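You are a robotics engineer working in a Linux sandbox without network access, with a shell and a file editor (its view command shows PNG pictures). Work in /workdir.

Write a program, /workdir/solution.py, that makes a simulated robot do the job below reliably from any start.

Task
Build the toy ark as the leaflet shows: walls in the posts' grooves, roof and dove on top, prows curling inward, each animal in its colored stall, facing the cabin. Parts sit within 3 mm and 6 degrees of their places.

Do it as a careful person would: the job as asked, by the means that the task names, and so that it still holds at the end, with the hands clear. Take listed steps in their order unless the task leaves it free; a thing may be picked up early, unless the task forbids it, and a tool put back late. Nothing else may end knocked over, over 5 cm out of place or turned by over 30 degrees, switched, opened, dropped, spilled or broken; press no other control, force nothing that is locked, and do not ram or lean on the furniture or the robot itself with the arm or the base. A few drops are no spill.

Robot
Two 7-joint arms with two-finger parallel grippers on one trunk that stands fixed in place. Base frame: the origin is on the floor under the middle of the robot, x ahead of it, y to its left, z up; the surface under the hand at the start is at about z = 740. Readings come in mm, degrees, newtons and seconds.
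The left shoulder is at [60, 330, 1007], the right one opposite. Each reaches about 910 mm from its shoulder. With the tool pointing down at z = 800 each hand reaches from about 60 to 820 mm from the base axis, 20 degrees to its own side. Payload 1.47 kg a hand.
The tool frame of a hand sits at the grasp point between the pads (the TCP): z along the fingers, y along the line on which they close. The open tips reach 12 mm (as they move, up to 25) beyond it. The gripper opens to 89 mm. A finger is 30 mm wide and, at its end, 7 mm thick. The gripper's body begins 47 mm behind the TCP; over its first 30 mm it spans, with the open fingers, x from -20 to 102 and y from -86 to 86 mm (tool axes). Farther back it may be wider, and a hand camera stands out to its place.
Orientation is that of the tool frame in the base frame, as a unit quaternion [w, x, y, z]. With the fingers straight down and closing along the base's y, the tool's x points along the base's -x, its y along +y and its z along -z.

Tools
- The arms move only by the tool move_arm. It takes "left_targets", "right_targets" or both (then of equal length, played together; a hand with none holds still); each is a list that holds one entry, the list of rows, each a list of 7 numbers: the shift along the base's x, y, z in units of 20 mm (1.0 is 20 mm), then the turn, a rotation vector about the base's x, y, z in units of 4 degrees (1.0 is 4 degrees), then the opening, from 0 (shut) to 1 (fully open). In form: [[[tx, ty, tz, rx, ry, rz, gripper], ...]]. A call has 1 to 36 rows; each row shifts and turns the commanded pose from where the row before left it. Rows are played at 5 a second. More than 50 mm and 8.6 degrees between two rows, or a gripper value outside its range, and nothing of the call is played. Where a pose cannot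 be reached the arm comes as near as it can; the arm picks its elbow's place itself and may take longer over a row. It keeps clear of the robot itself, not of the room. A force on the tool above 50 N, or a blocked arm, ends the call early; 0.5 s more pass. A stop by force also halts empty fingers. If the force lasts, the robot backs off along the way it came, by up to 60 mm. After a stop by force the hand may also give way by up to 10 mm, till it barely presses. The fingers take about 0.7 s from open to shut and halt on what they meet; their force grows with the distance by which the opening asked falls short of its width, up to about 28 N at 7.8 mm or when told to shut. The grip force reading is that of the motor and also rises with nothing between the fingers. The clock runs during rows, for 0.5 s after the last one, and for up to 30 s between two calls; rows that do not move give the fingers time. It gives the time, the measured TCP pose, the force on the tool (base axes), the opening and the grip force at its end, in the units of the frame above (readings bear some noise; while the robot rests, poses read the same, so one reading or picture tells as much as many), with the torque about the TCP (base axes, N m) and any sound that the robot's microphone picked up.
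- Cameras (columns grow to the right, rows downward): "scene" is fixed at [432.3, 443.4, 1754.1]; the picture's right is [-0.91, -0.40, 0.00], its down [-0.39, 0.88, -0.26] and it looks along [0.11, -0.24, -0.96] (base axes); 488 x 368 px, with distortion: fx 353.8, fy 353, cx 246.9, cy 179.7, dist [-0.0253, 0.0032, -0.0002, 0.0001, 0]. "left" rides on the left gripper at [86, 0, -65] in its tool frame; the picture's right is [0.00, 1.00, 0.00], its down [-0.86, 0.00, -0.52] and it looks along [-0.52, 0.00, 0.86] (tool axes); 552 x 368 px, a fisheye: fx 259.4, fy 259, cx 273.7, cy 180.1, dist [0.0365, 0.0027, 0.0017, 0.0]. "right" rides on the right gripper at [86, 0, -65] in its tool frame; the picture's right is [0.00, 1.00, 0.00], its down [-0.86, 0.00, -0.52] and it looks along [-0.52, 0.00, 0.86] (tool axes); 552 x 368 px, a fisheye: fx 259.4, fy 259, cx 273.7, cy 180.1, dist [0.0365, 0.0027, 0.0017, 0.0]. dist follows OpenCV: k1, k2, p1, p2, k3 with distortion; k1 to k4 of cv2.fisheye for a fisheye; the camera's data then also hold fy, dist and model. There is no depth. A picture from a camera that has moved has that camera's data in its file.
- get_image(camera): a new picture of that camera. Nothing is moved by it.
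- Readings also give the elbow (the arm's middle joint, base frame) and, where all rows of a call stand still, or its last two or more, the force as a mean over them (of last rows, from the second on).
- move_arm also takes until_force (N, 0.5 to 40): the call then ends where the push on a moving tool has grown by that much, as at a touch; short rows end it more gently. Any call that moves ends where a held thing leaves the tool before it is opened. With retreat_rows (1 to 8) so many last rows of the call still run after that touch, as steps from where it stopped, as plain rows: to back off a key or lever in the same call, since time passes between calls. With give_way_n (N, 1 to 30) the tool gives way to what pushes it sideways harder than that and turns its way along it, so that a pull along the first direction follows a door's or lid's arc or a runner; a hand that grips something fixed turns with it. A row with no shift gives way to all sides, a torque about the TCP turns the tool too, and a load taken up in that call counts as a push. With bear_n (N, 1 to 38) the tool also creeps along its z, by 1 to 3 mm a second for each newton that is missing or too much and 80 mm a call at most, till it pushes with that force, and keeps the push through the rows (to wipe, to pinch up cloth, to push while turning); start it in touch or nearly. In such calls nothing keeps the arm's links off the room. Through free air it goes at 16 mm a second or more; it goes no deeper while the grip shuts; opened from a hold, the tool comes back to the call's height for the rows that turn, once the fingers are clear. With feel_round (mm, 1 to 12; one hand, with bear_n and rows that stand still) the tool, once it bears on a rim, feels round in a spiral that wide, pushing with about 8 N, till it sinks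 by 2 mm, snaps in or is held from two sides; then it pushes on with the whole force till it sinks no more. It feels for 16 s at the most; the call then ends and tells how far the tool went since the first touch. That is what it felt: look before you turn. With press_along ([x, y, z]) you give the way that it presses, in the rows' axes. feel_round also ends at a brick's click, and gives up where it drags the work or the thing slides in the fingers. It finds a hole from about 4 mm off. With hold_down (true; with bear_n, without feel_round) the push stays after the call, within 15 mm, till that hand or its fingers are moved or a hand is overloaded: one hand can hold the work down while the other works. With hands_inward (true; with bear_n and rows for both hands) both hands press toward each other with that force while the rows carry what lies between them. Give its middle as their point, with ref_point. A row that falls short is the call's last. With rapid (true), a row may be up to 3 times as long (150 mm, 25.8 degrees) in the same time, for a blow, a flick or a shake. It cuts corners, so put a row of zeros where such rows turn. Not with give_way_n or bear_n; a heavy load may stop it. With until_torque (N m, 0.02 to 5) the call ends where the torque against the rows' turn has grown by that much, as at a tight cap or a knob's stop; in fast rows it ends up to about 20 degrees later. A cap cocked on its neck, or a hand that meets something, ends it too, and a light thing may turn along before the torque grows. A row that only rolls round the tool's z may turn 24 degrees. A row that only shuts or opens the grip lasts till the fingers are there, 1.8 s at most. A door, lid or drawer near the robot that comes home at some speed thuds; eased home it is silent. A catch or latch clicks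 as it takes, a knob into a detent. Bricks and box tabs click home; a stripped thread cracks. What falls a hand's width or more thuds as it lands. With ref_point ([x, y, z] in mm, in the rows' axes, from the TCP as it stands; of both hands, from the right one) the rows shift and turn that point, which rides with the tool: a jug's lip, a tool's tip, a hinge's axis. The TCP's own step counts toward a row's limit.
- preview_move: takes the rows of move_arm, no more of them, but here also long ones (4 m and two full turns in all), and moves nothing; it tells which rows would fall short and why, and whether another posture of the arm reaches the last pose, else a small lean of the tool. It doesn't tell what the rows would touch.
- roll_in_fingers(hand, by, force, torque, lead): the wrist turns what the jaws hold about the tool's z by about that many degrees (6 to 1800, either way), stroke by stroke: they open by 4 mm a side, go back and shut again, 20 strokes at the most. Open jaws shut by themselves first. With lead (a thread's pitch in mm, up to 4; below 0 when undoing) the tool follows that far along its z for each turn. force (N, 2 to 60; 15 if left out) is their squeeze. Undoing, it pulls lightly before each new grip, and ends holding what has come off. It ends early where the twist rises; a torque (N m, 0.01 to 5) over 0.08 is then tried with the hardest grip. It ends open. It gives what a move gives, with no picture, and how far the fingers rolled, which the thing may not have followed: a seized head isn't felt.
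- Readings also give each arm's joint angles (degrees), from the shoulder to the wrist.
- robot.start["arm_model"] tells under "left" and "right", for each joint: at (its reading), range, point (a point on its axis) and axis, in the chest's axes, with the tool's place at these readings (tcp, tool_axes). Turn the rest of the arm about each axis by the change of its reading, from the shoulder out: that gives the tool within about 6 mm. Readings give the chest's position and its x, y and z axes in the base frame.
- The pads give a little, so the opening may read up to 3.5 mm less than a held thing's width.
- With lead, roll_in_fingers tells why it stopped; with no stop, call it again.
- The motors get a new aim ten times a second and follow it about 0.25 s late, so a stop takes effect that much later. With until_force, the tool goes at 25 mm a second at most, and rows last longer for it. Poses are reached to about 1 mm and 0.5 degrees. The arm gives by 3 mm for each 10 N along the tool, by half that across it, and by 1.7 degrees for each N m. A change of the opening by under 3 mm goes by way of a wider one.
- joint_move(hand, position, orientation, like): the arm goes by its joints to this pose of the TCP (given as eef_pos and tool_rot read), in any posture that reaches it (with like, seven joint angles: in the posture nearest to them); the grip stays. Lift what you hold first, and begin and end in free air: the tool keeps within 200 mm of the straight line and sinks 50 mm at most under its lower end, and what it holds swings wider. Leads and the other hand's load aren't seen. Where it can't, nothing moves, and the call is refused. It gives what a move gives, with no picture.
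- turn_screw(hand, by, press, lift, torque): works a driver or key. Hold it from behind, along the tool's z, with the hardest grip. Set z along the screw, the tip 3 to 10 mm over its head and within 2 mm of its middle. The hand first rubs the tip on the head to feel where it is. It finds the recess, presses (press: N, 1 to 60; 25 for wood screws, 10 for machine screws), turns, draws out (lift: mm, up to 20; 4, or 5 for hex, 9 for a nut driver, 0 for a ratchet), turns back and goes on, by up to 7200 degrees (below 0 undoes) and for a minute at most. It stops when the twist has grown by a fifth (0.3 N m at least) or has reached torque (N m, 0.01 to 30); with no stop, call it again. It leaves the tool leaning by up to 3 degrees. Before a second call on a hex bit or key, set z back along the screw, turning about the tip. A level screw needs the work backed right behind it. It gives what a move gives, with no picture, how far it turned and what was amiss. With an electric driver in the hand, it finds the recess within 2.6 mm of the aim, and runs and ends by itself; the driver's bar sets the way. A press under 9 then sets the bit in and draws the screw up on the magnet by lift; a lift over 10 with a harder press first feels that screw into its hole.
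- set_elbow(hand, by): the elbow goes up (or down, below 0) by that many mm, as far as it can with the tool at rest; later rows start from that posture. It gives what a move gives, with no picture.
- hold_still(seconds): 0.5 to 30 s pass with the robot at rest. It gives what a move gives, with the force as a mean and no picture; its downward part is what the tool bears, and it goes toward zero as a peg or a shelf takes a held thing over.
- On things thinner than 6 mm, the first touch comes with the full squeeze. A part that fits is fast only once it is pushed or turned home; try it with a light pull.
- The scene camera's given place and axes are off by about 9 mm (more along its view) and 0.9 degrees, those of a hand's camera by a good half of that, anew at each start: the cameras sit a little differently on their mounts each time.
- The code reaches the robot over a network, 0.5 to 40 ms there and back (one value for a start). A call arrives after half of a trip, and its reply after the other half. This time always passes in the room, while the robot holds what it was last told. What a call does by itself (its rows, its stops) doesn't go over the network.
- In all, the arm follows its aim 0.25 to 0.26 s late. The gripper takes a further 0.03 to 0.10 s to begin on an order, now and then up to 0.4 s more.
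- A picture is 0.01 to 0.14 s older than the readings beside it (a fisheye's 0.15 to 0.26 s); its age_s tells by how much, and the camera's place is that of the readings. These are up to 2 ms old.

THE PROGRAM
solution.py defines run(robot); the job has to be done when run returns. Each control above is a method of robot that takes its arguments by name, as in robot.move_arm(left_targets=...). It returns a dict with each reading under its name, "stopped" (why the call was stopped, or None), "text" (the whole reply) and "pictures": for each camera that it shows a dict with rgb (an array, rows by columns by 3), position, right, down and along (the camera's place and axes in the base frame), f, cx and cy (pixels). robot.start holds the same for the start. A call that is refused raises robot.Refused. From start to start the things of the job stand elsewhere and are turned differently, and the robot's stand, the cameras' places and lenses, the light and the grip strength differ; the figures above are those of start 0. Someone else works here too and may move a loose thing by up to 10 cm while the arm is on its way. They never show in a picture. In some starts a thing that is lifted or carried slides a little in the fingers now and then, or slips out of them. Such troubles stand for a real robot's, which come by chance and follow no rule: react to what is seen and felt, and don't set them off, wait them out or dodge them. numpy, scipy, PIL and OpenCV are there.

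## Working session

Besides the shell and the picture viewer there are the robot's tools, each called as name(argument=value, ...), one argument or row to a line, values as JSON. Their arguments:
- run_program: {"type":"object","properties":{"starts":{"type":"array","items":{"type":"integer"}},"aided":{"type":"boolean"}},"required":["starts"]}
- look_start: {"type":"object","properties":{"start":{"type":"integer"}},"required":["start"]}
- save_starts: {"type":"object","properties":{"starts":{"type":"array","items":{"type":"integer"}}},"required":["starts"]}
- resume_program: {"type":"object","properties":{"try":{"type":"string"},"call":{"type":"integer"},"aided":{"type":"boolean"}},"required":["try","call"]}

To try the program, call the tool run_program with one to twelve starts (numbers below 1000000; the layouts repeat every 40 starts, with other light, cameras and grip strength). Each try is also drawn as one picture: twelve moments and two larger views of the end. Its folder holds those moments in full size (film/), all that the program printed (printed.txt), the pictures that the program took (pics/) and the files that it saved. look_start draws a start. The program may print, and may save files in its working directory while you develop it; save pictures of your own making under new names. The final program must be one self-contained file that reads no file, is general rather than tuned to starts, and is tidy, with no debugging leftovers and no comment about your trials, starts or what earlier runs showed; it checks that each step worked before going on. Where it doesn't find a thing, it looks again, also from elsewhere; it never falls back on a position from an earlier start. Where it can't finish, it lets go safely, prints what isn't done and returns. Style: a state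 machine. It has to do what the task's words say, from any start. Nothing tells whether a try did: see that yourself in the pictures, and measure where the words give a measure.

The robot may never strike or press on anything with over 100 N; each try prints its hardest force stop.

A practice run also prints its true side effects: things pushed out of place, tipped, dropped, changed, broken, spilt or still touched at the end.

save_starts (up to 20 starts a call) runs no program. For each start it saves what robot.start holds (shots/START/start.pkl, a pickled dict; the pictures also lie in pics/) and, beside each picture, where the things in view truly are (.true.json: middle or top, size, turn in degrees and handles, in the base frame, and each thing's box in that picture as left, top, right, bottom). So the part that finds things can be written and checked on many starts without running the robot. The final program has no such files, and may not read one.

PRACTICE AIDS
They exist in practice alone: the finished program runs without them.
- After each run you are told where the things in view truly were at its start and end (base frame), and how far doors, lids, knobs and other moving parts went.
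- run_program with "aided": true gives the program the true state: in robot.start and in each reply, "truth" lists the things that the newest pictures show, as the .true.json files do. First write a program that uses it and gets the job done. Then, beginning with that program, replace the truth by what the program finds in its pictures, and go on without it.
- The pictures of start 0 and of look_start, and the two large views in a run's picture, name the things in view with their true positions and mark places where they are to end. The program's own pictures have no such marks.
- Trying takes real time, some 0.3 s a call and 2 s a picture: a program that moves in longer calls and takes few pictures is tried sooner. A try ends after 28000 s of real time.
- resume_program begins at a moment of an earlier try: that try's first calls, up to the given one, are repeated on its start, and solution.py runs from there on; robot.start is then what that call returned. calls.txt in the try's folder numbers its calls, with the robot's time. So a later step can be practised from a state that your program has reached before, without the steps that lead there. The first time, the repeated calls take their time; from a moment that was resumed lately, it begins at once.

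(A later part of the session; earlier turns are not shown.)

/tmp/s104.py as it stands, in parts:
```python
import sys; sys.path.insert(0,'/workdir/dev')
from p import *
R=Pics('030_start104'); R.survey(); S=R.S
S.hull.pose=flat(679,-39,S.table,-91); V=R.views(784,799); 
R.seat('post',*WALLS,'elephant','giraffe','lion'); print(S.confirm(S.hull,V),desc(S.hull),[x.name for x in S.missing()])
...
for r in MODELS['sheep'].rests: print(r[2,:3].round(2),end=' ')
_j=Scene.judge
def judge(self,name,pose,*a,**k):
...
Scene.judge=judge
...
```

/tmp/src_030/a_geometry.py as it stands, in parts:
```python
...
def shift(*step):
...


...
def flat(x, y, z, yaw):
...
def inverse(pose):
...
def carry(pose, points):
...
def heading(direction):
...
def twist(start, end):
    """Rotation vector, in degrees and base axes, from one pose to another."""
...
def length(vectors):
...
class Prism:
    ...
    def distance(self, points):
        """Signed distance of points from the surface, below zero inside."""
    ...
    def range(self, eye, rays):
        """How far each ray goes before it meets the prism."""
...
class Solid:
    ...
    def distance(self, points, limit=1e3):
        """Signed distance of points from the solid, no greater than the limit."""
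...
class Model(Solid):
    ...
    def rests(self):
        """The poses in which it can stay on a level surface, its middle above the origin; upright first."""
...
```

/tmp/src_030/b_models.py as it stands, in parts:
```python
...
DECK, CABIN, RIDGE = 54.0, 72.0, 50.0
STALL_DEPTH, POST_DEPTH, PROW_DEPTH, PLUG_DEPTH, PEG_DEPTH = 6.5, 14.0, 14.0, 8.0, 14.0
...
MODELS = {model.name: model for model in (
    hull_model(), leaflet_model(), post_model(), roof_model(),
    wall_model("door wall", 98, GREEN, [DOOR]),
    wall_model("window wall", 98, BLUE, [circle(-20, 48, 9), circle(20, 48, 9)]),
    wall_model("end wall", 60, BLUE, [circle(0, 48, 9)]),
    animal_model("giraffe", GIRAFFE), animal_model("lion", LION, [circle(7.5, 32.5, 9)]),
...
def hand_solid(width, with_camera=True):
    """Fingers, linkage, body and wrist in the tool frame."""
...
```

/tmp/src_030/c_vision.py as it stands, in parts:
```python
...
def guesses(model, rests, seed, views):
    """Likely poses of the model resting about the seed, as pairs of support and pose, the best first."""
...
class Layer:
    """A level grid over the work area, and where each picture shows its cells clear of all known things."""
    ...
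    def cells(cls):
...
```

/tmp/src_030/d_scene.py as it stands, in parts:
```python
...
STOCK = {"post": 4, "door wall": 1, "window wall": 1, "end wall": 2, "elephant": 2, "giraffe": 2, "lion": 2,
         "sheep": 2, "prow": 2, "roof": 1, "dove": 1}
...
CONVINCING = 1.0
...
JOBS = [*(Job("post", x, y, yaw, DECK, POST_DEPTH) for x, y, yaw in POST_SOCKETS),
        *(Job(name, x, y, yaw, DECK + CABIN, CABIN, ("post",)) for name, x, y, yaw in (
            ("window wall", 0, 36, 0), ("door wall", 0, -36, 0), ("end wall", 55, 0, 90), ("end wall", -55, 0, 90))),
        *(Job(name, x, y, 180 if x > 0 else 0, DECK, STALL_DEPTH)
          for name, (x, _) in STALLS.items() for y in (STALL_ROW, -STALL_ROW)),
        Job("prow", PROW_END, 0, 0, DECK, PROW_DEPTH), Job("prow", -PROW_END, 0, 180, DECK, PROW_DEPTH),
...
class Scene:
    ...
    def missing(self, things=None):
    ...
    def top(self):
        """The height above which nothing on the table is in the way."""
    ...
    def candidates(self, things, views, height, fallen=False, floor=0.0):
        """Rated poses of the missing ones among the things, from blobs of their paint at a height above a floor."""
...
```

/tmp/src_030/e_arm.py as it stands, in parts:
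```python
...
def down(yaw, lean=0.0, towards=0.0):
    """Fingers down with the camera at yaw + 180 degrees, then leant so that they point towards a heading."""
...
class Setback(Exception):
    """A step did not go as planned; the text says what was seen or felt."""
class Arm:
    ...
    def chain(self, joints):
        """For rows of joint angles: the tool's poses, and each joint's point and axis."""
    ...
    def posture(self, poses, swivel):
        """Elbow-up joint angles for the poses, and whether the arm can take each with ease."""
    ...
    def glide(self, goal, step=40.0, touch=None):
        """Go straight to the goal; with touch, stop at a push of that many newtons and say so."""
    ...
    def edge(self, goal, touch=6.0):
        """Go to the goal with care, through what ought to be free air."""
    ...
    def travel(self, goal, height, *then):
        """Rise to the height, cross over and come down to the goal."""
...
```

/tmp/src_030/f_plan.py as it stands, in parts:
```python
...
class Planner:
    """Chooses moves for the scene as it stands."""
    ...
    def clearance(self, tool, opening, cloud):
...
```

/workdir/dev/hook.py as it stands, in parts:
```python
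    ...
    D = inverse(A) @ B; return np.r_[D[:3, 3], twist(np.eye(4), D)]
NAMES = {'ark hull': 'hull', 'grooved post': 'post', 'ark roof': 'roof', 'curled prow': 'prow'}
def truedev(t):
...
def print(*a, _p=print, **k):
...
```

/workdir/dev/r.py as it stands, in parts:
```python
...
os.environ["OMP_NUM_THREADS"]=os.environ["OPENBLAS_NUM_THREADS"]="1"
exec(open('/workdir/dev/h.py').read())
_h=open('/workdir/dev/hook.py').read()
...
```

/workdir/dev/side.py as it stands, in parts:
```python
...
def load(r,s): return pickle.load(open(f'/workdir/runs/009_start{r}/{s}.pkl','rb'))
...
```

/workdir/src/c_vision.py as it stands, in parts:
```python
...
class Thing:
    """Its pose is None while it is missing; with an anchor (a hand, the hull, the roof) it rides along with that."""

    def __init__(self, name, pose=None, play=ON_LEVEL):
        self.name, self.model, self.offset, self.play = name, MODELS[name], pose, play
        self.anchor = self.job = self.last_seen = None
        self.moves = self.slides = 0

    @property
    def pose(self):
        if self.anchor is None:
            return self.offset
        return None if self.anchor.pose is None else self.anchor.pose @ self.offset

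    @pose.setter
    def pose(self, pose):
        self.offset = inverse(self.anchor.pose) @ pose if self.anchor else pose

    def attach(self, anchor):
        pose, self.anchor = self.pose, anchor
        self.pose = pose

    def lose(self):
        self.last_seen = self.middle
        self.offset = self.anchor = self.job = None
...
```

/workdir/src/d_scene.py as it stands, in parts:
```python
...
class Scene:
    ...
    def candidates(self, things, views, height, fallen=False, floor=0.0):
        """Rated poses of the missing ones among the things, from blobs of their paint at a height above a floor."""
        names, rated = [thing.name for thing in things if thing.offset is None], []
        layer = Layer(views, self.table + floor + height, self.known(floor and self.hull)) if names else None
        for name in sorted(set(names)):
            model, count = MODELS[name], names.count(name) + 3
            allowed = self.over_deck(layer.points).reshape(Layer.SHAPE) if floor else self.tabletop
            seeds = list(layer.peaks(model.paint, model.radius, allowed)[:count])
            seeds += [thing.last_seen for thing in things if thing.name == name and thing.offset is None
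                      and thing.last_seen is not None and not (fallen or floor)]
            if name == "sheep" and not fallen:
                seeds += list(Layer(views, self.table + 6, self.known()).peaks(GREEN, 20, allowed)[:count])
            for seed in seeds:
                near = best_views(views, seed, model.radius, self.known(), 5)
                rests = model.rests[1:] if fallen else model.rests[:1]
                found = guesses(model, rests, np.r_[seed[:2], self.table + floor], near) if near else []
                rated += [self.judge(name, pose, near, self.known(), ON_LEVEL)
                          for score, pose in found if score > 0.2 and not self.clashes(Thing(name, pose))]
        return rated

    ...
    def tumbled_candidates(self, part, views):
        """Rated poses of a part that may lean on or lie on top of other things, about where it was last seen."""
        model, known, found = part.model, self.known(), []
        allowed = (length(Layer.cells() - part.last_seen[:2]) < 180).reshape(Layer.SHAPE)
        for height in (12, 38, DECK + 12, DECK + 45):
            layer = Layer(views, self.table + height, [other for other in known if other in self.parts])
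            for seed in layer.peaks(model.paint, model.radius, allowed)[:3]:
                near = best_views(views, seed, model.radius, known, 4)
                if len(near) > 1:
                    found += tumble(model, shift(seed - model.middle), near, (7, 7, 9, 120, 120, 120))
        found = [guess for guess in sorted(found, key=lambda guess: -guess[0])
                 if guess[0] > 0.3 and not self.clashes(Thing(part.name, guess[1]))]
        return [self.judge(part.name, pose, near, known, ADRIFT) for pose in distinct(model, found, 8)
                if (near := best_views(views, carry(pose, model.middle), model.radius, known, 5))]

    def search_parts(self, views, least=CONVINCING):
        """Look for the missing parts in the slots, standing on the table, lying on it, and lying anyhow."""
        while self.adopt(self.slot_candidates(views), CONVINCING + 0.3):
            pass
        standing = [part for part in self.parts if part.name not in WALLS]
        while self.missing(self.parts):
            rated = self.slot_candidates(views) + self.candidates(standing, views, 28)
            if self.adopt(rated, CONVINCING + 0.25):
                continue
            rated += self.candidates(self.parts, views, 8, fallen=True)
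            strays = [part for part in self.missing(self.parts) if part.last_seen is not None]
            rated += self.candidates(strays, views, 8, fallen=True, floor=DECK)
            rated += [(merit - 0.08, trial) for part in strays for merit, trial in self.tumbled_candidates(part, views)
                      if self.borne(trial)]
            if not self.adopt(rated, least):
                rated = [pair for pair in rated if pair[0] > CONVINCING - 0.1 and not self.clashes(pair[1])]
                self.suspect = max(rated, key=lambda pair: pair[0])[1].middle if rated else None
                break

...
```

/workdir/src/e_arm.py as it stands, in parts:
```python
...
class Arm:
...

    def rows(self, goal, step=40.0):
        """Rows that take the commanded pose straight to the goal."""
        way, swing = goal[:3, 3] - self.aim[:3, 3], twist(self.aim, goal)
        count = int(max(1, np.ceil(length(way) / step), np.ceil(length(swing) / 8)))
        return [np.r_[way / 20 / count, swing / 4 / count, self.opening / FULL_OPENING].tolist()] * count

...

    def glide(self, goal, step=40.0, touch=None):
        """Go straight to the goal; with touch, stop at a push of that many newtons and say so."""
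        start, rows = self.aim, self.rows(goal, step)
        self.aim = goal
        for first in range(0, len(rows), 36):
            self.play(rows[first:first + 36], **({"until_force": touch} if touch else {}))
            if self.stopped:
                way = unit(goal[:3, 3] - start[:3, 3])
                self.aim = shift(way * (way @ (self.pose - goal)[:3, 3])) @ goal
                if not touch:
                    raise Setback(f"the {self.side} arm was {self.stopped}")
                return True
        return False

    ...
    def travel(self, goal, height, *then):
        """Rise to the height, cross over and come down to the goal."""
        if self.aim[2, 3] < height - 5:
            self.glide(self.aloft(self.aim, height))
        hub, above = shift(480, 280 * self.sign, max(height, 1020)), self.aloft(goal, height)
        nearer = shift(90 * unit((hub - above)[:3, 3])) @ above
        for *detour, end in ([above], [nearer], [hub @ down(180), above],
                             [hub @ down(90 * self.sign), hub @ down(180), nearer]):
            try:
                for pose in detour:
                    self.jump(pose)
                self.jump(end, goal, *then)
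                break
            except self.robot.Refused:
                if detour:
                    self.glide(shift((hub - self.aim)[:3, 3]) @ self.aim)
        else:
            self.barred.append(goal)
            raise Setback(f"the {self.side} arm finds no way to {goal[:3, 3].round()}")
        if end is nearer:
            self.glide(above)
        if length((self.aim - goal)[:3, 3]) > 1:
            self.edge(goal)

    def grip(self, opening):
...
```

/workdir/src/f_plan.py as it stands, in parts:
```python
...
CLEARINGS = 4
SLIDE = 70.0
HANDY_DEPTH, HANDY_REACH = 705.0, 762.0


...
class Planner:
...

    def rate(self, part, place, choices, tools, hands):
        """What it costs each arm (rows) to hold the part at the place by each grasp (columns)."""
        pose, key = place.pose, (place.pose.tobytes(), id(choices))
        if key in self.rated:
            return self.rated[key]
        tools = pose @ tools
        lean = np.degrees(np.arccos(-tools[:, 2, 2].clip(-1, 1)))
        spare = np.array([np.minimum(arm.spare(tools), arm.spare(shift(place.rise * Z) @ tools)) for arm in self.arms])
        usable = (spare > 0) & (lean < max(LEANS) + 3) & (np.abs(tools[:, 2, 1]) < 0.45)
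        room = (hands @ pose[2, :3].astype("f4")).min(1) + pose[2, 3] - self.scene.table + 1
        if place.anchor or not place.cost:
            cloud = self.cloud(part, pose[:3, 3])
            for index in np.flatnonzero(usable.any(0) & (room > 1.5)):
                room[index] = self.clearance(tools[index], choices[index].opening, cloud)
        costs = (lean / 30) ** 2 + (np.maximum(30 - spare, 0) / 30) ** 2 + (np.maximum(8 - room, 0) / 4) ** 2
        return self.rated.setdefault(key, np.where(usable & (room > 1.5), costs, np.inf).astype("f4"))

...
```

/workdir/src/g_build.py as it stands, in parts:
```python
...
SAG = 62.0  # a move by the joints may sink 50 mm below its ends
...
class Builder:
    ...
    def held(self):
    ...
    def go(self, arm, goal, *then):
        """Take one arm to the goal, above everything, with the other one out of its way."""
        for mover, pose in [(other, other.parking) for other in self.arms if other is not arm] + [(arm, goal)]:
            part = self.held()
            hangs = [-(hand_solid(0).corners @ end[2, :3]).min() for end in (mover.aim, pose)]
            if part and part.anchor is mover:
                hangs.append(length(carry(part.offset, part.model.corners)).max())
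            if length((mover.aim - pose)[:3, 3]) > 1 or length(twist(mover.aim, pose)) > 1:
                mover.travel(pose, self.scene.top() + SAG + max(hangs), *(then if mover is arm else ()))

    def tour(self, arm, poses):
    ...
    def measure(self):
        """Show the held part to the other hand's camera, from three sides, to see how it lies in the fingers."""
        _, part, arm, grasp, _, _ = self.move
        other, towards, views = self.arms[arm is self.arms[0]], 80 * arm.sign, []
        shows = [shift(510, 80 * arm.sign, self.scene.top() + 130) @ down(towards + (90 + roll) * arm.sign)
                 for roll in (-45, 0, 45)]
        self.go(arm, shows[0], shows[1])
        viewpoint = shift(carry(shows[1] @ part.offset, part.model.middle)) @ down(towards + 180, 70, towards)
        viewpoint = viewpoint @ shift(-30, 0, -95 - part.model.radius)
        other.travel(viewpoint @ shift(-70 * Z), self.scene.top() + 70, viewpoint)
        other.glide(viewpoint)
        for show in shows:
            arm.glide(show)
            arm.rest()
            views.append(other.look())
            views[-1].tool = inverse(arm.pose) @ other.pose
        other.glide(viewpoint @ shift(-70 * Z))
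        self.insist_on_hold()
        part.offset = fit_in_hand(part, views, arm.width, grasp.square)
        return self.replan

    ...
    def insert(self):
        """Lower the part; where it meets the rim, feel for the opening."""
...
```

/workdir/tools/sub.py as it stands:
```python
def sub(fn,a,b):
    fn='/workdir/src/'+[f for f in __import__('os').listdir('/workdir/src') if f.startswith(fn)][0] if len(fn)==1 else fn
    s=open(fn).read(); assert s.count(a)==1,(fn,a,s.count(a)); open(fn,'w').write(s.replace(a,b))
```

View /workdir/view/a.png

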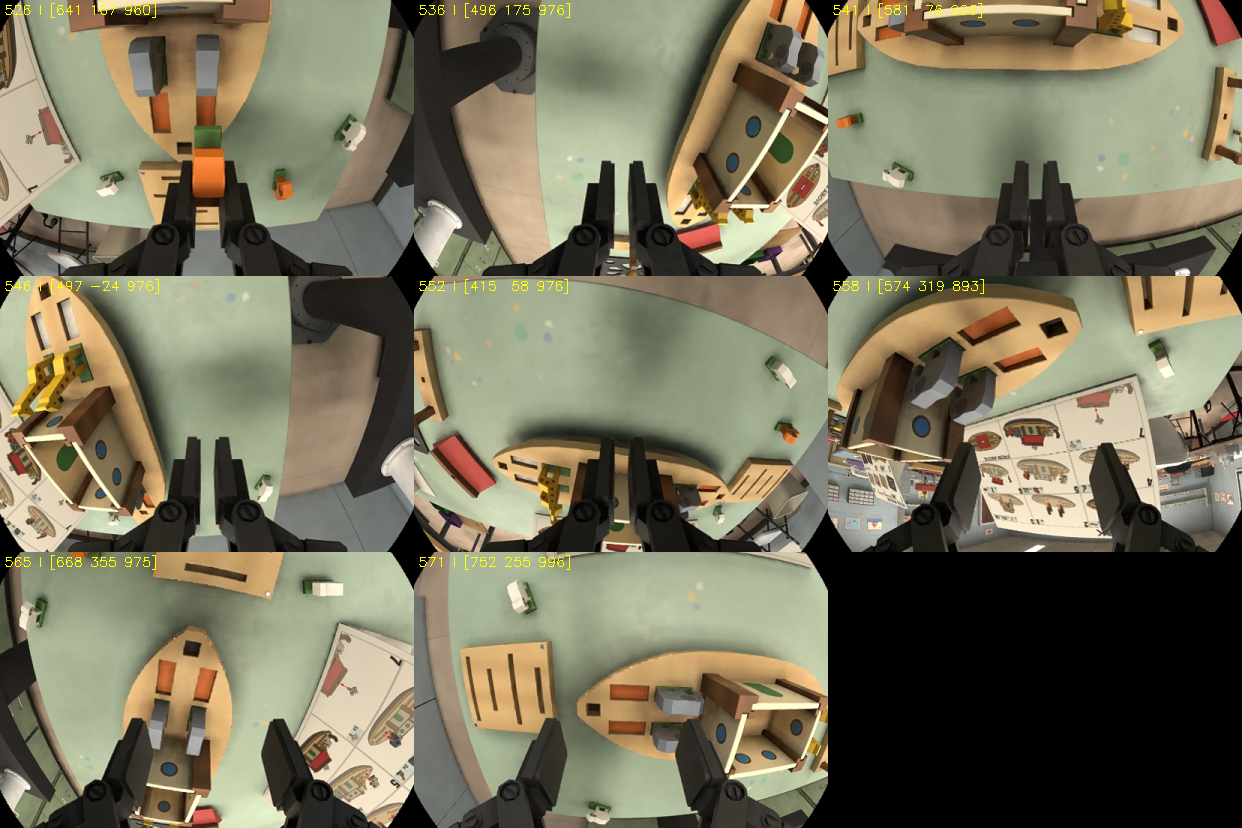

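```bash
cd /workdir && grep -h -E "slippage (-|[1-9]|0\.[1-9])|  measured" runs/02[67]_*/log.txt | sed -E 's/ +/ /g' | cut -c1-130 | head -70; grep -h -B3 "left the tool" runs/02[67]_*/log.txt | grep SETBACK | cut -c1-110
```

```text
[647 1152] slippage 7.0 TRUE [-0.3 1.6 -0.2] yaw 0 tilt 1
[664 1173] measured [-1.29 0.08 0.05 -0.02 -0.77 -0.02] vs injected TRUE [ 0. -0.3 0.4] yaw 1 tilt 36 mine tilt 36 cpu 0.7
[367 663] slippage 10.5 TRUE [-0.4 0.1 0.5] yaw -0 tilt 1
[384 682] measured [ 0.53 -0.1 0.89 -0.19 -0.5 0.08] vs injected TRUE [-0.2 0.6 -1.2] yaw 0 tilt 1 mine tilt 1 cpu 0.6
[105 172] measured [-0.37 -1.11 0.57 -1.19 1.3 -0.61] vs injected mine tilt 35 cpu 0.7
[527 921] slippage 2.5 TRUE [ 0.1 0.4 -0.1] yaw 0 tilt 0
[544 939] measured [-0.25 0.05 0.43 0.14 1.12 -0.14] vs injected TRUE [-0.1 -0.4 -0.3] yaw 0 tilt 12 mine tilt 13 cpu 0.6
[377 646] measured [-0.97 0.18 -1.06 -0.01 1.66 -0.02] vs injected mine tilt 1 cpu 0.5
[142 238] measured [-1.66 0.11 -0.37 -0.09 0.85 0.03] vs injected TRUE [ 0.5 0.2 -1.4] yaw 0 tilt 12 mine tilt 12 cpu 0.7
[620 1052] measured [ 0.88 0.11 -0.23 0.06 -1.26 -0.01] vs injected TRUE [-0.6 -0.4 -0.4] yaw 0 tilt 23 mine tilt 23 cpu 0.6
[392 658] measured [-1.92 -0.07 -2.05 0.06 3. 0.03] vs injected mine tilt 9 cpu 0.7
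[421 714] slippage -2.5 TRUE [ 42.6 -0.4 -65.5] yaw 0 tilt 0
[438 732] measured [ 1.31 -0.02 -4.06 -0.16 -2.41 0.01] vs injected mine tilt 3 cpu 0.5
[496 825] measured [-1.94 -0.24 -1.67 -0.07 2.3 -0.03] vs injected TRUE [ 0.3 -0.3 -0.8] yaw 0 tilt 2 mine tilt 2 cpu 0.8
[730 1210] measured [-24.25 0.33 3.52 -0.04 28.04 -0.08] vs injected TRUE [ 0.5 0.1 -0.2] yaw 0 tilt 64 mine tilt 64 cpu 0.7
[755 1246] measured [ 0.78 0.13 0.09 0.05 -0.53 -0.05] vs injected TRUE [-0.4 -0.4 0.3] yaw 1 tilt 64 mine tilt 64 cpu 0.5
[807 1328] measured [-4.07 0.41 -1.17 0.07 3.37 0.02] vs injected TRUE [-0. -0.3 0.1] yaw 0 tilt 39 mine tilt 39 cpu 0.6
[397 701] slippage -2.5 
[414 721] measured [-2.79 0.31 -1.88 0.06 3.47 -0.03] vs injected mine tilt 4 cpu 0.5
[496 863] slippage -7.5 TRUE [ 41.5 -1.5 -65.3] yaw -0 tilt 0
[513 881] measured [-2.79 0.23 -3.03 0.1 3.28 -0.02] vs injected TRUE [ 0.3 0. -0.9] yaw 0 tilt 15 mine tilt 15 cpu 0.6
[594 1021] measured [-1.3 -0.02 1.75 0.02 0.29 0.02] vs injected mine tilt 0 cpu 0.6
[676 1152] measured [-0.07 -0.29 -2.58 0.06 1.56 0.01] vs injected TRUE [-0.2 -0.4 -1.3] yaw -0 tilt 23 mine tilt 22 cpu 0.6
[756 1283] slippage -4.0 TRUE [-0. 0.3 -3.4] yaw 180 tilt 0
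[774 1303] measured [ 0.17 0.01 -4.08 0.01 0.23 -0.06] vs injected TRUE [0. 0. 0.6] yaw 180 tilt 12 mine tilt 12 cpu 0.6
[339 560] measured [ 7.83 -0.65 0.84 -0.49 -7.32 0.54] vs injected TRUE [ 0.6 0.4 -0.6] yaw -0 tilt 37 mine tilt 36 cpu 0.6
[367 600] measured [ 4.23 -0.15 -1.47 -0.19 -3.47 0.38] vs injected TRUE [ 0.1 0.1 -0.4] yaw -1 tilt 38 mine tilt 37 cpu 0.8
[662 1156] measured [ 0.99 0.18 -0.96 0.2 -0.01 0.08] vs injected TRUE [ 1. -0.8 -1.1] yaw -0 tilt 1 mine tilt 0 cpu 0.7
[523 917] measured [-1.9 0.29 1.15 0.02 2.6 0.03] vs injected mine tilt 3 cpu 0.7
[226 373] measured [-0.64 0.12 0.42 -0.12 1. 0.77] vs injected TRUE [-0.9 -0.3 -0.4] yaw -0 tilt 36 mine tilt 36 cpu 0.6
[95 180] slippage -3.0 TRUE [-0.8 0.3 -3.1] yaw -0 tilt 0
[486 917] measured [-0.16 0.17 -0.29 0.39 0.23 0.02] vs injected mine tilt 36 cpu 0.6
[681 1282] slippage -6.5 TRUE [-0.2 9.4 0.1] yaw -0 tilt 0
[698 1302] measured [-10.06 0.05 -1.37 -0.11 -0.67 -0.03] vs injected TRUE [-0.7 0.2 -1.3] yaw 0 tilt 2 mine tilt 1 cpu 0.7
[916 1774] measured [ 1.46 0.63 0.7 -1.66 -0.78 -0.22] vs injected TRUE [ 0.5 -0.8 0.3] yaw -1 tilt 70 mine tilt 70 cpu 0.7
[146 255] measured [-0.04 -1.21 0.62 -0.11 -0.08 -0.03] vs injected TRUE [ 0.4 0.1 -0.7] yaw 0 tilt 12 mine tilt 12 cpu 0.8
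[173 307] measured [ 0.03 -0.06 -1.93 -0.12 -0.08 0.01] vs injected TRUE [ 0.4 -0. -1.1] yaw 0 tilt 0 mine tilt 0 cpu 0.5
[234 400] measured [ 0.08 -0.11 -0.97 -0.14 -0.23 -0.03] vs injected TRUE [-0.3 0.2 -0.8] yaw 0 tilt 0 mine tilt 0 cpu 0.7
[413 714] measured [-0.93 0.22 -3.01 0.05 3.13 0.01] vs injected mine tilt 3 cpu 0.7
[516 901] measured [-0.72 -1.52 -0.79 -1.1 1.32 -1.52] vs injected TRUE [0.2 0.2 0.7] yaw -1 tilt 90 mine tilt 89 cpu 0.8
[604 1057] measured [ 13.41 -5.97 4.15 20.62 -16.4 -54.03] vs injected TRUE [1. 0.2 0.2] yaw 1 tilt 101 mine tilt 100 cpu 0.8
[632 1098] measured [ 0.86 5.05 0.57 -1.79 -3.11 25.68] vs injected TRUE [-0.4 -1.5 0.7] yaw 0 tilt 94 mine tilt 97 cpu 0.8
[672 1166] measured [ 0.35 0.38 -0.72 0.36 -0.52 1.02] vs injected TRUE [ 0. -0.1 0.6] yaw -0 tilt 91 mine tilt 90 cpu 0.7
[712 1233] measured [ 3.04 0.1 1.92 -0.57 -3.95 0.64] vs injected TRUE [-0.6 0.5 -0.6] yaw 1 tilt 54 mine tilt 54 cpu 0.7
[792 1367] measured [-3.15 -0.13 -4.65 -0.12 5.63 -0. ] vs injected TRUE [-0.2 0. -0.7] yaw 0 tilt 18 mine tilt 18 cpu 0.5
[925 1597] measured [ 0.5 -0.12 -2.18 -0.08 -1.41 0.04] vs injected TRUE [ 0.4 -0.2 0.2] yaw -0 tilt 25 mine tilt 25 cpu 0.6
[459 822] measured [-2.51 0.3 0.38 0.04 0.77 0.01] vs injected mine tilt 13 cpu 0.7
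[126 220] slippage -2.0 
[143 239] measured [ 0.14 0.03 -2.65 0.09 -0.6 -0.04] vs injected mine tilt 12 cpu 0.7
[554 998] measured [-2.68 -0.18 -1.37 0.03 9.53 -0.1 ] vs injected TRUE [ 0.1 -0.3 -0.4] yaw 0 tilt 8 mine tilt 9 cpu 0.7
[707 1268] measured [ -3.42 -0.04 -11.17 -0.02 -0.36 0.11] vs injected TRUE [-0.1 -0.3 0.3] yaw -0 tilt 38 mine tilt 36 cpu 0.8
[422 767] measured [ 1.86 -0.15 -2.2 -0.05 -2.73 0.05] vs injected TRUE [-0.2 -0.9 -0.1] yaw 0 tilt 14 mine tilt 15 cpu 0.8
[503 904] measured [-1.3 0.21 1.16 0.08 -0.27 -0.04] vs injected mine tilt 24 cpu 0.7
[629 1129] measured [-0.37 0.15 -2.23 0.07 0.95 0.05] vs injected TRUE [-0.3 -0.2 0.9] yaw -0 tilt 24 mine tilt 23 cpu 0.6
[681 1210] measured [ 0.46 0.16 -2.24 -0.09 4.13 -0.02] vs injected TRUE [-0.8 0.4 0.7] yaw 0 tilt 21 mine tilt 20 cpu 0.6
[202 345] measured [ 0.07 -0.38 -3.53 -0.81 -0.1 0.01] vs injected TRUE [-0.3 0.7 -1.3] yaw 0 tilt 1 mine tilt 1 cpu 0.8
[236 390] measured [-0.02 -0.67 -5.62 -0.75 -0.11 0.01] vs injected TRUE [ 0.3 0.1 -0.4] yaw 0 tilt 2 mine tilt 2 cpu 0.6
[423 725] measured [-0.38 0.12 -1.51 0.1 -1.19 0.03] vs injected mine tilt 11 cpu 0.8
[508 883] slippage -3.5 TRUE [ 0.2 -0.9 -4. ] yaw 0 tilt 3
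[525 903] measured [-3.11 0.22 -3.59 0.09 6.31 -0.05] vs injected TRUE [ 0.2 0.7 -1.8] yaw 0 tilt 18 mine tilt 18 cpu 0.8
[668 1187] measured [ 0.21 0.09 -8.13 -0. 1.03 -0.01] vs injected mine tilt 46 cpu 0.6
[376 643] SETBACK in transport transport: the left arm was stopped in row 2 (left hand): the held thing left t
[647 1100] SETBACK in transport transport: the right arm was stopped (right hand): the held thing left the too
[312 537] SETBACK in measure measure: the left arm was stopped in row 6 (left hand): the held thing left the t
[394 651] SETBACK in transport transport: the right arm was stopped (right hand): the held thing left the tool
[109 198] SETBACK in measure measure: the right arm was stopped in row 6 (right hand): the held thing left the
[300 583] SETBACK in pick pick: the left arm was stopped in row 13 (left hand): the held thing left the tool; 
[614 1160] SETBACK in transport transport: the right arm was stopped in row 2 (right hand): the held thing lef
[752 1400] SETBACK in transport transport: the right arm was stopped in row 1 (right hand): the held thing lef
[919 1784] SETBACK in transport transport: the left arm was stopped in row 24 (left hand): the held thing left
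[441 764] SETBACK in transport transport: the left arm was stopped (left hand): the held thing left the tool; 
[553 968] SETBACK in measure measure: the left arm was stopped in row 6 (left hand): the held thing left the t
[635 1150] SETBACK in transport transport: the right arm was stopped (right hand): the held thing left the too
[555 960] SETBACK in transport transport: the right arm was stopped in row 1 (right hand): the held thing left
```

```bash
cd /workdir && cat > /tmp/acc.py <<'EOF'
import sys; sys.path.insert(0,'/workdir/dev')
from r import *
from collections import defaultdict
W=defaultdict(list)
for d in sorted(glob.glob('/workdir/runs/02[67]_*')):
    fs=sorted(glob.glob(d+'/v*.pkl'))[-8:]; seen={}
    raws=[pickle.load(open(f,'rb')) for f in fs]; raws=[x for x in raws if x['state']=='inspect' and x['truth']]
    H=[t for x in raws for t in x['truth'] if t['name']=='ark hull']
    if not H: continue
    H=flat(*H[-1]['centre'][:2],740,H[-1]['yaw'])
    for x in raws:
        for t in x['truth']:
            n=NAMES.get(t['name'],t['name'].replace('wooden ',''))
            if n in STOCK: seen[(n,tuple(np.round(np.array(t['centre'])/20)))]=t
    for (n,_),t in seen.items():
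        c=carry(inverse(H),t['centre']); best=None
        for j in JOBS:
            if j.name==n:
                P=flat(j.x,j.y,j.rim-j.depth+(DECK+CABIN-PLUG_DEPTH if n=='dove' else 0),j.yaw); e=c-carry(P,MODELS[n].middle)
                if best is None or length(e)<length(best[0]): best=(e,(t['yaw']-heading(H[:3,0])-j.yaw+90)%180-90,t['tilt'])
        if length(best[0])<15: W[n].append((*best[0],best[1],best[2]))
for n,v in W.items():
    v=np.array(v); print(f'{n:12}',len(v),'mean',v.mean(0).round(1),'absmax',abs(v).max(0).round(1),'worst',length(v[:,:3]).max().round(1))
EOF
python /tmp/acc.py
```

```text
post         75 mean [-0.   0.   0.   0.   0.1] absmax [1.  1.2 0.  1.  1. ] worst 1.6
door wall    18 mean [-0.  -0.   0.5  0.   0.1] absmax [1.3 1.  0.5 1.  1. ] worst 1.4
window wall  18 mean [-0.3  0.3  0.5  0.1  0.1] absmax [1.  1.1 0.5 1.  1. ] worst 1.5
end wall     36 mean [-0.1 -0.1  0.5 -0.   0. ] absmax [1.1 2.2 0.5 1.  1. ] worst 2.4
roof         18 mean [ 0.3  0.6  0.  -0.1  0. ] absmax [2. 2. 0. 1. 0.] worst 2.2
prow         37 mean [0.1 0.1 0.7 0.1 0. ] absmax [1.4 2.  0.7 1.  0. ] worst 2.5
dove         17 mean [ 0.6  0.9  0.  -0.1  0.1] absmax [2.8 3.  0.  1.  2. ] worst 3.2
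sheep        38 mean [ 0.3  0.1 -0.5  0.   0. ] absmax [1.3 1.6 0.5 1.  0. ] worst 1.9
giraffe      22 mean [-0.1 -0.1 -0.5  0.   0.6] absmax [ 1.2  8.7  0.5  1.  14. ] worst 8.7
```

```bash
cd /workdir && cat > /tmp/acc2.py <<'EOF'
import sys; sys.path.insert(0,'/workdir/dev')
from r import *
for d in sorted(glob.glob('/workdir/runs/02[67]_*')):
    out=[]; last=None
    for f in sorted(glob.glob(d+'/v*.pkl'))[-26:]:
        x=pickle.load(open(f,'rb')); T={t['name']:t for t in x['truth'] or []}
        if 'ark hull' in T and 'ark roof' in T and T['ark roof']['centre'][2]<886 and T['ark roof']['centre'][2]>880:
            h=np.array(T['ark hull']['centre'][:2]); s=str((np.array(T['ark roof']['centre'][:2])-h).astype(int))
            if 'wooden dove' in T and 915<T['wooden dove']['centre'][2]<922: s+=' dove'+str((np.array(T['wooden dove']['centre'][:2])-h).astype(int))
            th=x['snap']['things']; roof=[t for t in th if t[5]=='roof'][0]
            mine=(th[0][0][:3,:3]@roof[0][:3,3])[:2].round(1) if roof[1] and roof[1][0]=='thing' else ''
            if s!=last: out.append(f"{x['state']}:{s} mine{mine}"); last=s
    print(d[-11:],' | '.join(out))
EOF
python /tmp/acc2.py; for s in 61 63 68 69; do grep -A14 "===== .* roof" runs/02[67]_start$s/log.txt | grep -E "=====|seated|rub|confirm" | sed -E 's/ +/ /g' | cut -c1-150 | tail -6; done
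```

```text
026_start44 approach:[ 0 -1] mine[ 0.1 -0.3] | release:[ 1 -1] dove[1 0] mine[0.5 0.3]
026_start50 release:[1 1] mine | release:[ 2 -1] dove[2 0] mine[0.4 0.8]
026_start52 release:[0 1] mine | release:[ 1 -1] dove[ 1 -1] mine[0.  0.2]
026_start53 release:[0 0] dove[0 0] mine[0.5 0.9] | align:[0 0] dove[-1  0] mine[0.5 0.9] | align:[0 0] dove[0 0] mine[0.5 0.9]
026_start54 release:[0 1] mine | release:[0 1] dove[0 1] mine[0.1 1.4]
026_start55 inspect:[ 2 -1] dove[2 0] mine[ 1.7 -0.5] | align:[2 0] dove[3 0] mine[ 1.7 -0.5] | align:[2 0] dove[2 0] mine[ 1.7 -0.5]
026_start56 inspect:[ 1 -1] dove[1 0] mine[ 0.1 -0.7] | align:[1 0] dove[1 0] mine[ 0.1 -0.7] | align:[ 1 -1] dove[1 0] mine[ 0.1 -0.7]
026_start58 release:[-1  0] mine | release:[-1 -1] dove[-1  0] mine[-0.2 -0.4]
026_start59 release:[0 1] mine | release:[0 0] dove[0 1] mine[0.2 0.8]
026_start60 release:[-1  0] mine | release:[ 0 -1] dove[1 0] mine[-0.6 -0.7] | align:[ 1 -1] dove[1 0] mine[-0.6 -0.7]
026_start61 inspect:[ 0 -1] dove[ 0 -1] mine[0.2 0.1]
026_start63 release:[0 0] mine | release:[1 0] dove[1 0] mine[ 0.2 -0.5]
027_start43 
027_start47 release:[ 1 -1] mine | release:[ 1 -1] dove[1 0] mine[ 0.3 -0.5]
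027_start51 release:[-1 -1] mine | release:[0 0] dove[1 0] mine[-0.7 -1.1]
027_start57 release:[2 1] mine | release:[2 1] dove[3 2] mine[0.3 0.3]
027_start67 release:[-1 -1] mine
027_start68 release:[0 1] mine | release:[1 2] dove[1 2] mine[ 0.5 -0.1]
027_start69 release:[1 0] mine | release:[1 0] dove[1 1] mine[0.4 0.2]
027_start71 release:[1 1] mine | release:[2 0] dove[2 0] mine[ 0.5 -0.4]
027_start73 release:[0 0] mine | release:[1 0] dove[1 0] mine[ 0.3 -0.1]
027_start74 release:[2 0] mine | release:[2 1] dove[2 2] mine[1.4 0.6]
027_start77 release:[0 0] mine | measure:[1 1] mine[ 0.4 -0.2] | release:[1 0] dove[2 0] mine[1.5 0.4]
027_start78 release:[-1 -1] mine | release:[ 0 -1] dove[ 0 -1] mine[-0.3 -0.7]
[638 1144] confirm approach roof True 1.45 [-0.07 0.16 -0. -0. 0. -0.18] TRUE [0.6 0.5 0. ] yaw 180 tilt 0
[648 1165] confirm align hull True 1.27 [ 0.05 -0.79 0. -0. -0. -0.85] TRUE [0. 1.6 0. ] yaw 1 tilt 0
[654 1173] seated at [-0.55 0.25 0.11 -0. -0.02 0.15] F [0.5 0.9 0.4]
[658 1178] confirm release roof True 1.42 [-0.24 -0.17 -0.04 -0.9 0.12 0.09] TRUE [ 0.3 -0.2 0.1] yaw 180 tilt 0
[658 1178] ===== left dove [ 636.8 -238.2 740. ] yaw -4.5 up [0. 0. 1.] cost 4.3 lean 36 36 -> [695. 28. 894.] up [0. 0. 1.] tool [-16. -0. 51.]
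[664 1195] confirm approach dove True 1.39 [-0.14 0.34 -0. 0. -0. -0.68] TRUE [ 0. -0.2 0. ] yaw 0 tilt 0
[756 1283] confirm align hull True 1.78 [-0.71 0.31 0. -0. -0. -0.28] TRUE [-0.2 -0.3 0.4] yaw 0 tilt 0
[780 1312] confirm align hull True 1.72 [ 0.26 0.12 -0. 0. 0. 0.25] TRUE [-0.3 0. 0.4] yaw -0 tilt 0
[785 1320] seated at [ 0.36 0.17 0. 0.1 -0.16 -0.32] F [0. 0.2 0.2]
[789 1325] confirm release roof True 1.62 [ 0.43 0.17 -0.09 -0.83 -0.46 0.04] TRUE [-0.8 0.2 0.5] yaw 180 tilt 0
[789 1325] ===== right dove [ 456.1 -246. 739.6] yaw 113.6 up [0. 0. 1.] cost 2.3 lean 24 24 -> [683. -29. 894.] up [ 0. -0. 1.] tool [ 5. -0. 51.]
[794 1337] confirm approach dove True 1.78 [-0.18 0.02 0. 0. -0. 0.86] TRUE [-0.5 -0.1 0.4] yaw -0 tilt 0
[583 1071] confirm align hull True -9.00 [ 0. 0. 0. -0. -0. 0.] TRUE [-0.2 -0.6 0. ] yaw -0 tilt 0
[588 1078] seated at [-0.02 -0.01 0.2 0.07 0.26 0.14] F [0.3 0.5 0.2]
[592 1084] confirm release roof True 1.64 [ 0.12 0.37 -0.15 -0.69 0.76 -0.01] TRUE [-0.9 0.9 0.2] yaw -0 tilt 0
[592 1084] ===== right dove [ 471.9 -366. 740. ] yaw -147.0 up [0. 0. 1.] cost 2.3 lean 24 25 -> [678. -4. 894.] up [0. 0. 1.] tool [-7. -0. 51.]
[598 1095] confirm approach dove True 1.49 [-0.46 0.62 -0. 0. -0. 0.62] TRUE [-0.2 -0.2 0. ] yaw -1 tilt 0
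[607 1110] confirm align roof True 1.47 [ 0.02 0.12 -0.05 1.12 -0.81 -0.24] TRUE [-0.5 0.5 0.2] yaw 0 tilt 0
[1003 1736] confirm approach roof True 1.40 [-1.15 -0.13 -0. 0. 0. -0.03] TRUE [ 1. -0.2 -0.1] yaw 180 tilt 0
[1017 1764] confirm align hull True 1.17 [-0.05 -0.62 0. 0. -0. -0.52] TRUE [-0.3 0.4 -0.1] yaw -0 tilt 0
[1022 1772] seated at [-0.5 -0.9 0.01 0.06 -0.03 -0.15] F [-0.8 -0.2 -0.1]
[1026 1777] confirm release roof True 1.43 [-0.53 -0.49 -0.09 0.13 0.05 -0.32] TRUE [ 0.2 0.9 -0. ] yaw -180 tilt 0
[1026 1777] ===== left dove [ 581. -130. 740.1] yaw 29.7 up [0. 0. 1.] cost 1.8 lean 12 12 -> [691. 69. 894.] up [ 0. -0. 1.] tool [-4. -0. 50.]
[1033 1793] confirm approach dove True 1.40 [ 0.05 0.13 -0. -0. -0. 0.32] TRUE [ 0.6 0.3 -0.1] yaw -0 tilt 0
```

```bash
cd /workdir && ls runs/030_start108/pics | grep png | sort -n | sed 's/.png//; s/_\(.\).*/\1/' | tr '\n' ' '; echo; awk '{k=substr($4,1,1); printf "%s",(k=="g"?"G"$1" ":k)}' runs/030_start108/calls.txt | fold -w 200
```

```text
000l 000r 000s 005l 008l 012l 015l 019l 023l 028r 031r 035r 038r 042r 046r 051r 057r 063r 069r 077l 083l 089l 095l 103l 113l 126l 133l 146l 157l 164l 177l 187l 194l 204l 213l 220l 230l 244l 250l 263l 273l 280l 300l 319r 323r 327r 334l 344l 350l 360l 369l 376l 385l 396l 402l 412l 423l 431r 440r 450r 457r 466r 475l 479l 483l 489r 498r 506l 515l 527l 533l 542l 556l 563r 572r 588r 594r 604r 614r 621l 636r 641r 646r 651r 657r 670r 679r 685r 695r 704r 710r 719r 728r 735r 744r 754r 760l 765l 770l 776l 782r 787r 792r 797r 
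jjhG4 jhG7 jhG10 jhG13 jhG16 jhG19 jjhG23 jhG26 jhG29 jhG32 jhG35 jhG38 jmhG42 mjmhG47 mjmhG52 mjmhG57 mjjmhG63 mjmhG68 mjmhG73 mjmhG78 mjmmhG84 mmmmmjmhG93 mmmmmmmmmhG104 mjmmhG110 mmmmmjmmhG120 mmmm
mmmmhG130 mjmmhG136 mmmmmjjmhG146 mmmmmmmhG155 mjmmhG161 mmmmmjmhG170 mmmmmmmhG179 mjmmhG185 mmmmmjmhG194 mmmmmmmmmmmhG207 mjmmhG213 mmmmmjjmhG223 mmmmmmmhG232 mjmmhG238 mmmmmjmhhmjmhhmjmhG257 mmmmmmm
mmmmjjmmhhG275 mhhG279 mhhG283 mjmjmhG290 mmmmmmmhG299 mjmmhG305 mmmmmjmhG314 mmmmmmmhG323 mjmmhG329 mmmmmjmhG338 mmmmmmmmhG348 mjmmhG354 mmmmmjmhG363 mmmmmmmmmhG374 mjjmmhG381 mmmmmjmhG390 mmmmmmmmhG
400 mjmmhG406 mmmmmjmhG415 mjjmmhhG423 mhhG427 mhhG431 mjjmhG437 mmmmmmmhG446 mjjmmhG453 mmmmmjmhG462 mmmmmmmmmhG473 mjmmhG479 mmmmmjmhG488 mmmmmmmmmmmhG501 mjjmmhG508 mmmmmjmhG517 mmmmmmmmmmmmmhG532 
mjmmhG538 mmmmmjmhG547 mmmmmmmmhG557 mjjmmhG564 mmmmmhmmhjjmhG578 mjmhG583 mjmhG588 mjmhG593 mjmmhG599 mmmmmjjmhG609 mmmmmmmhG618 mjmmhG624 mmmmmjmhG633 mmmmmmmhG642 mjmmhG648 mmmmmjmhG657 mmmmmmmhG66
6 mjmmhG672 mmmmmjmhG681 mmmmmmmmhG691 mjjmhG697 mjmhG702 mjmhG707 mjmhG712 mjjmhG718 mjmhG723 mjmhG728 mjmhG733 mj
```

```bash
cd /workdir && python - <<'EOF'
exec(open('/workdir/tools/sub.py').read())
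# --- search
sub('d','''                rests = model.rests[1:] if fallen else model.rests[:1]
''','''                rests = [rest for rest in (model.rests[1:] if fallen else model.rests[:1])
                         if carry(rest, model.corners)[:, 2].max() > height - 3 or not fallen]
''')
sub('d','''found = guesses(model, rests, np.r_[seed[:2], self.table + floor], near) if near else []''',
'''found = guesses(model, rests, np.r_[seed[:2], self.table + floor], near) if near and rests else []''')
sub('d','''            rated += self.candidates(self.parts, views, 8, fallen=True)
            strays = [part for part in self.missing(self.parts) if part.last_seen is not None]
            rated += self.candidates(strays, views, 8, fallen=True, floor=DECK)
''','''            strays = [part for part in self.missing(self.parts) if part.last_seen is not None]
            for height in (8, 28):
                rated += self.candidates(self.parts, views, height, fallen=True)
                rated += self.candidates(strays, views, height, fallen=True, floor=DECK)
''')
sub('d','''pair[0] > CONVINCING - 0.1 and not''','''pair[0] > CONVINCING - 0.35 and not''')
sub('d','''        """Rated poses of a part that may lean on or lie on top of other things, about where it was last seen."""
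        model, known, found = part.model, self.known(), []
        allowed = (length(Layer.cells() - part.last_seen[:2]) < 180).reshape(Layer.SHAPE)
''','''        """Rated poses of a part that may lean or lie on other things, about where it was last seen or suspected."""
        model, known, found = part.model, self.known(), []
        allowed = np.any([length(Layer.cells() - spot[:2]) < radius for spot, radius in (
            (part.last_seen, 180), (self.suspect, 60)) if spot is not None], 0).reshape(Layer.SHAPE)
''')
# --- low road
sub('e','''    def glide(self, goal, step=40.0, touch=None):
        """Go straight to the goal; with touch, stop at a push of that many newtons and say so."""
        start, rows = self.aim, self.rows(goal, step)
        self.aim = goal
''','''    def glide(self, goal, step=40.0, touch=None, via=()):
        """Go straight to the goal, or via other poses; with touch, stop at a push of so many newtons and say so."""
        start, rows = self.aim, []
        for pose in (*via, goal):
            rows += self.rows(pose, step)
            self.aim = pose
''')
sub('e','''    def rows(self, goal, step=40.0):
''','''    def course(self, goal):
        """Poses on the straight line to the goal, turning the way that the joints allow."""
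        ends, line = self.posture([self.aim, goal], 0)[0], np.array([self.aim[:3, 3], goal[:3, 3]])
        turning = self.chain(np.linspace(*ends, 9))[0]
        count = 2 + int(max(length(line[1] - line[0]) / 25, sum(map(length, map(twist, turning, turning[1:]))) / 7))
        poses = self.chain(np.linspace(*ends, count))[0]
        poses[:, :3, 3], poses[0], poses[-1] = np.linspace(*line, count), self.aim, goal
        return poses

    def follows(self, poses):
        """Whether the arm can go through the poses with ease and without a jump of its joints."""
        joints, legal = self.posture(poses, 0)
        return legal.all() and np.abs(np.diff(joints, axis=0)).max() < 40

    def rows(self, goal, step=40.0):
''')
sub('f','''    def rate(self, part, place, choices, tools, hands):
''','''    def low_road(self, arm, part, goal, *then):
        """Poses that carry a held part to the goal just above what is in its way; none if the arm cannot do that."""
        poses = arm.course(goal)
        for pose in poses:
            cloud = self.cloud(part, pose[:3, 3])
            while self.clearance(shift(8 * Z - HEADROOM * Z) @ pose, round(arm.width), cloud) < 8 or (
                    part.model.distance(carry(inverse(pose @ part.offset), cloud), HEADROOM) < HEADROOM).any():
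                pose[2, 3] += 8
        apart = np.abs(np.subtract.outer(range(len(poses)), range(len(poses))))
        poses[:, 2, 3] = (poses[:, 2, 3] - 15 * (apart - 2).clip(0)).max(1)
        return list(poses) if arm.follows([arm.aim, *poses, goal, *then]) else []

    def rate(self, part, place, choices, tools, hands):
''')
sub('f','''SLIDE = 70.0
''','''SLIDE = 70.0
HEADROOM = 18.0
''')
sub('g','''        """Take one arm to the goal, above everything, with the other one out of its way."""
        for mover, pose in [(other, other.parking) for other in self.arms if other is not arm] + [(arm, goal)]:
            part = self.held()
            hangs = [-(hand_solid(0).corners @ end[2, :3]).min() for end in (mover.aim, pose)]
            if part and part.anchor is mover:
                hangs.append(length(carry(part.offset, part.model.corners)).max())
            if length((mover.aim - pose)[:3, 3]) > 1 or length(twist(mover.aim, pose)) > 1:
                mover.travel(pose, self.scene.top() + SAG + max(hangs), *(then if mover is arm else ()))
''','''        """Take one arm to the goal, with the other one out of its way."""
        other = self.arms[arm is self.arms[0]]
        self.cross(other, other.parking)
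        self.cross(arm, goal, *then)

    def cross(self, arm, goal, *then):
        """Carry a part low, so that it has not far to fall; else go by the joints, above everything."""
        if length((arm.aim - goal)[:3, 3]) < 1 and length(twist(arm.aim, goal)) < 1:
            return
        part, road = self.held(), []
        hangs = [-(hand_solid(0).corners @ end[2, :3]).min() for end in (arm.aim, goal)]
        if part and part.anchor is arm:
            hangs.append(part.hang)
            road = Planner(self.scene, self.arms).low_road(arm, part, goal, *then)
        if road:
            arm.glide(road[-1], via=road[:-1])
            if length((arm.pose - arm.aim)[:3, 3]) > 8 or length(twist(arm.pose, arm.aim)) > 5:
                raise Setback(f"the {arm.side} arm fell short of its way")
        else:
            arm.travel(goal, self.scene.top() + SAG + max(hangs), *then)
        if length((arm.aim - goal)[:3, 3]) > 1:
            arm.edge(goal)
''')
sub('e','''        """Rise to the height, cross over and come down to the goal."""
''','''        """Rise to the height and cross over to above the goal."""
''')
sub('e','''            self.glide(above)
        if length((self.aim - goal)[:3, 3]) > 1:
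            self.edge(goal)
''','''            self.glide(above)
''')
sub('c','''    @property
    def middle(self):
        return carry(self.pose, self.model.middle)
''','''    @property
    def middle(self):
        return carry(self.pose, self.model.middle)

    @property
    def hang(self):
        """How far it reaches from the hand that holds it."""
        return length(carry(self.offset, self.model.corners)).max()
''')
sub('g','''        shows = [shift(510, 80 * arm.sign, self.scene.top() + 130) @ down(towards + (90 + roll) * arm.sign)
                 for roll in (-45, 0, 45)]
''','''        points = np.vstack([carry(thing.pose, thing.model.cloud) for thing in self.scene.known(part)])
        floor = points[points[:, 0] < 540 + part.hang, 2].max(initial=self.scene.table + 40)
        height = max(floor + HEADROOM + part.hang, self.scene.top() + 25)
        shows = [shift(510, 80 * arm.sign, height) @ down(towards + (90 + roll) * arm.sign) for roll in (-45, 0, 45)]
''')
sub('g','''        other.travel(viewpoint @ shift(-70 * Z), self.scene.top() + 70, viewpoint)
        other.glide(viewpoint)
''','''        other.travel(viewpoint @ shift(-70 * Z), self.scene.top() + 90, viewpoint)
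        other.glide(viewpoint, via=[viewpoint @ shift(-70 * Z)])
''')
EOF
cat > /tmp/lowh.py <<'EOF'
import sys; sys.path.insert(0,'/workdir/dev')
from r import *
# lowest points of the two hands in the measuring pose, relative to the part's middle
for sign in (1,):
  for name in ('sheep','post','roof','door wall','dove'):
    m=MODELS[name]; towards=80*sign
    vp=down(towards+180,70,towards)@shift(-30,0,-95-m.radius)
    print(name,round(m.radius),vp[:3,3].round(),'lowest',carry(vp,hand_solid(30).corners)[:,2].min().round(),carry(vp,hand_solid(89).corners)[:,2].min().round(),'x range',carry(vp,hand_solid(89).corners)[:,0].max().round())
EOF
python /tmp/lowh.py; sed -i 's/print(.   judge.*; return r/return r/' /tmp/s104.py; time python /tmp/s104.py
```

```text
sheep 29 [ -22. -125.   14.] lowest -16.0 -16.0 x range 54.0
post 45 [ -25. -140.   20.] lowest -10.0 -10.0 x range 51.0
roof 90 [ -32. -181.   35.] lowest 5.0 5.0 x range 44.0
door wall 61 [ -27. -154.   25.] lowest -5.0 -5.0 x range 49.0
dove 32 [ -22. -127.   15.] lowest -15.0 -15.0 x range 53.0
True hull [677.98 -39.56 740.93] yaw -91.4 up [-0. -0.  1.] []
[0. 0. 1.] [ 0.    1.   -0.03] [ 0.   -1.   -0.03] [ 0.2   0.   -0.98] [ 1.    0.   -0.06] [ 0.76  0.   -0.65] [-1.    0.    0.05] [-0.88  0.   -0.47] search 4
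8 [[550.0, -510.0], [730.0, -510.0], [615.0, -510.0], [705.0, -510.0], [655.0, -525.0], [395.0, 255.0]]
28 [[485.0, -330.0], [540.0, -470.0], [710.0, -475.0], [595.0, -475.0], [630.0, -485.0], [715.0, -515.0]]
[] None
sheep [ 488.47 -304.75  760.9 ] yaw -101.1 up [-0.19 -0.98  0.05]
real	0m16.786s
user	0m15.790s
sys	0m0.813s
```

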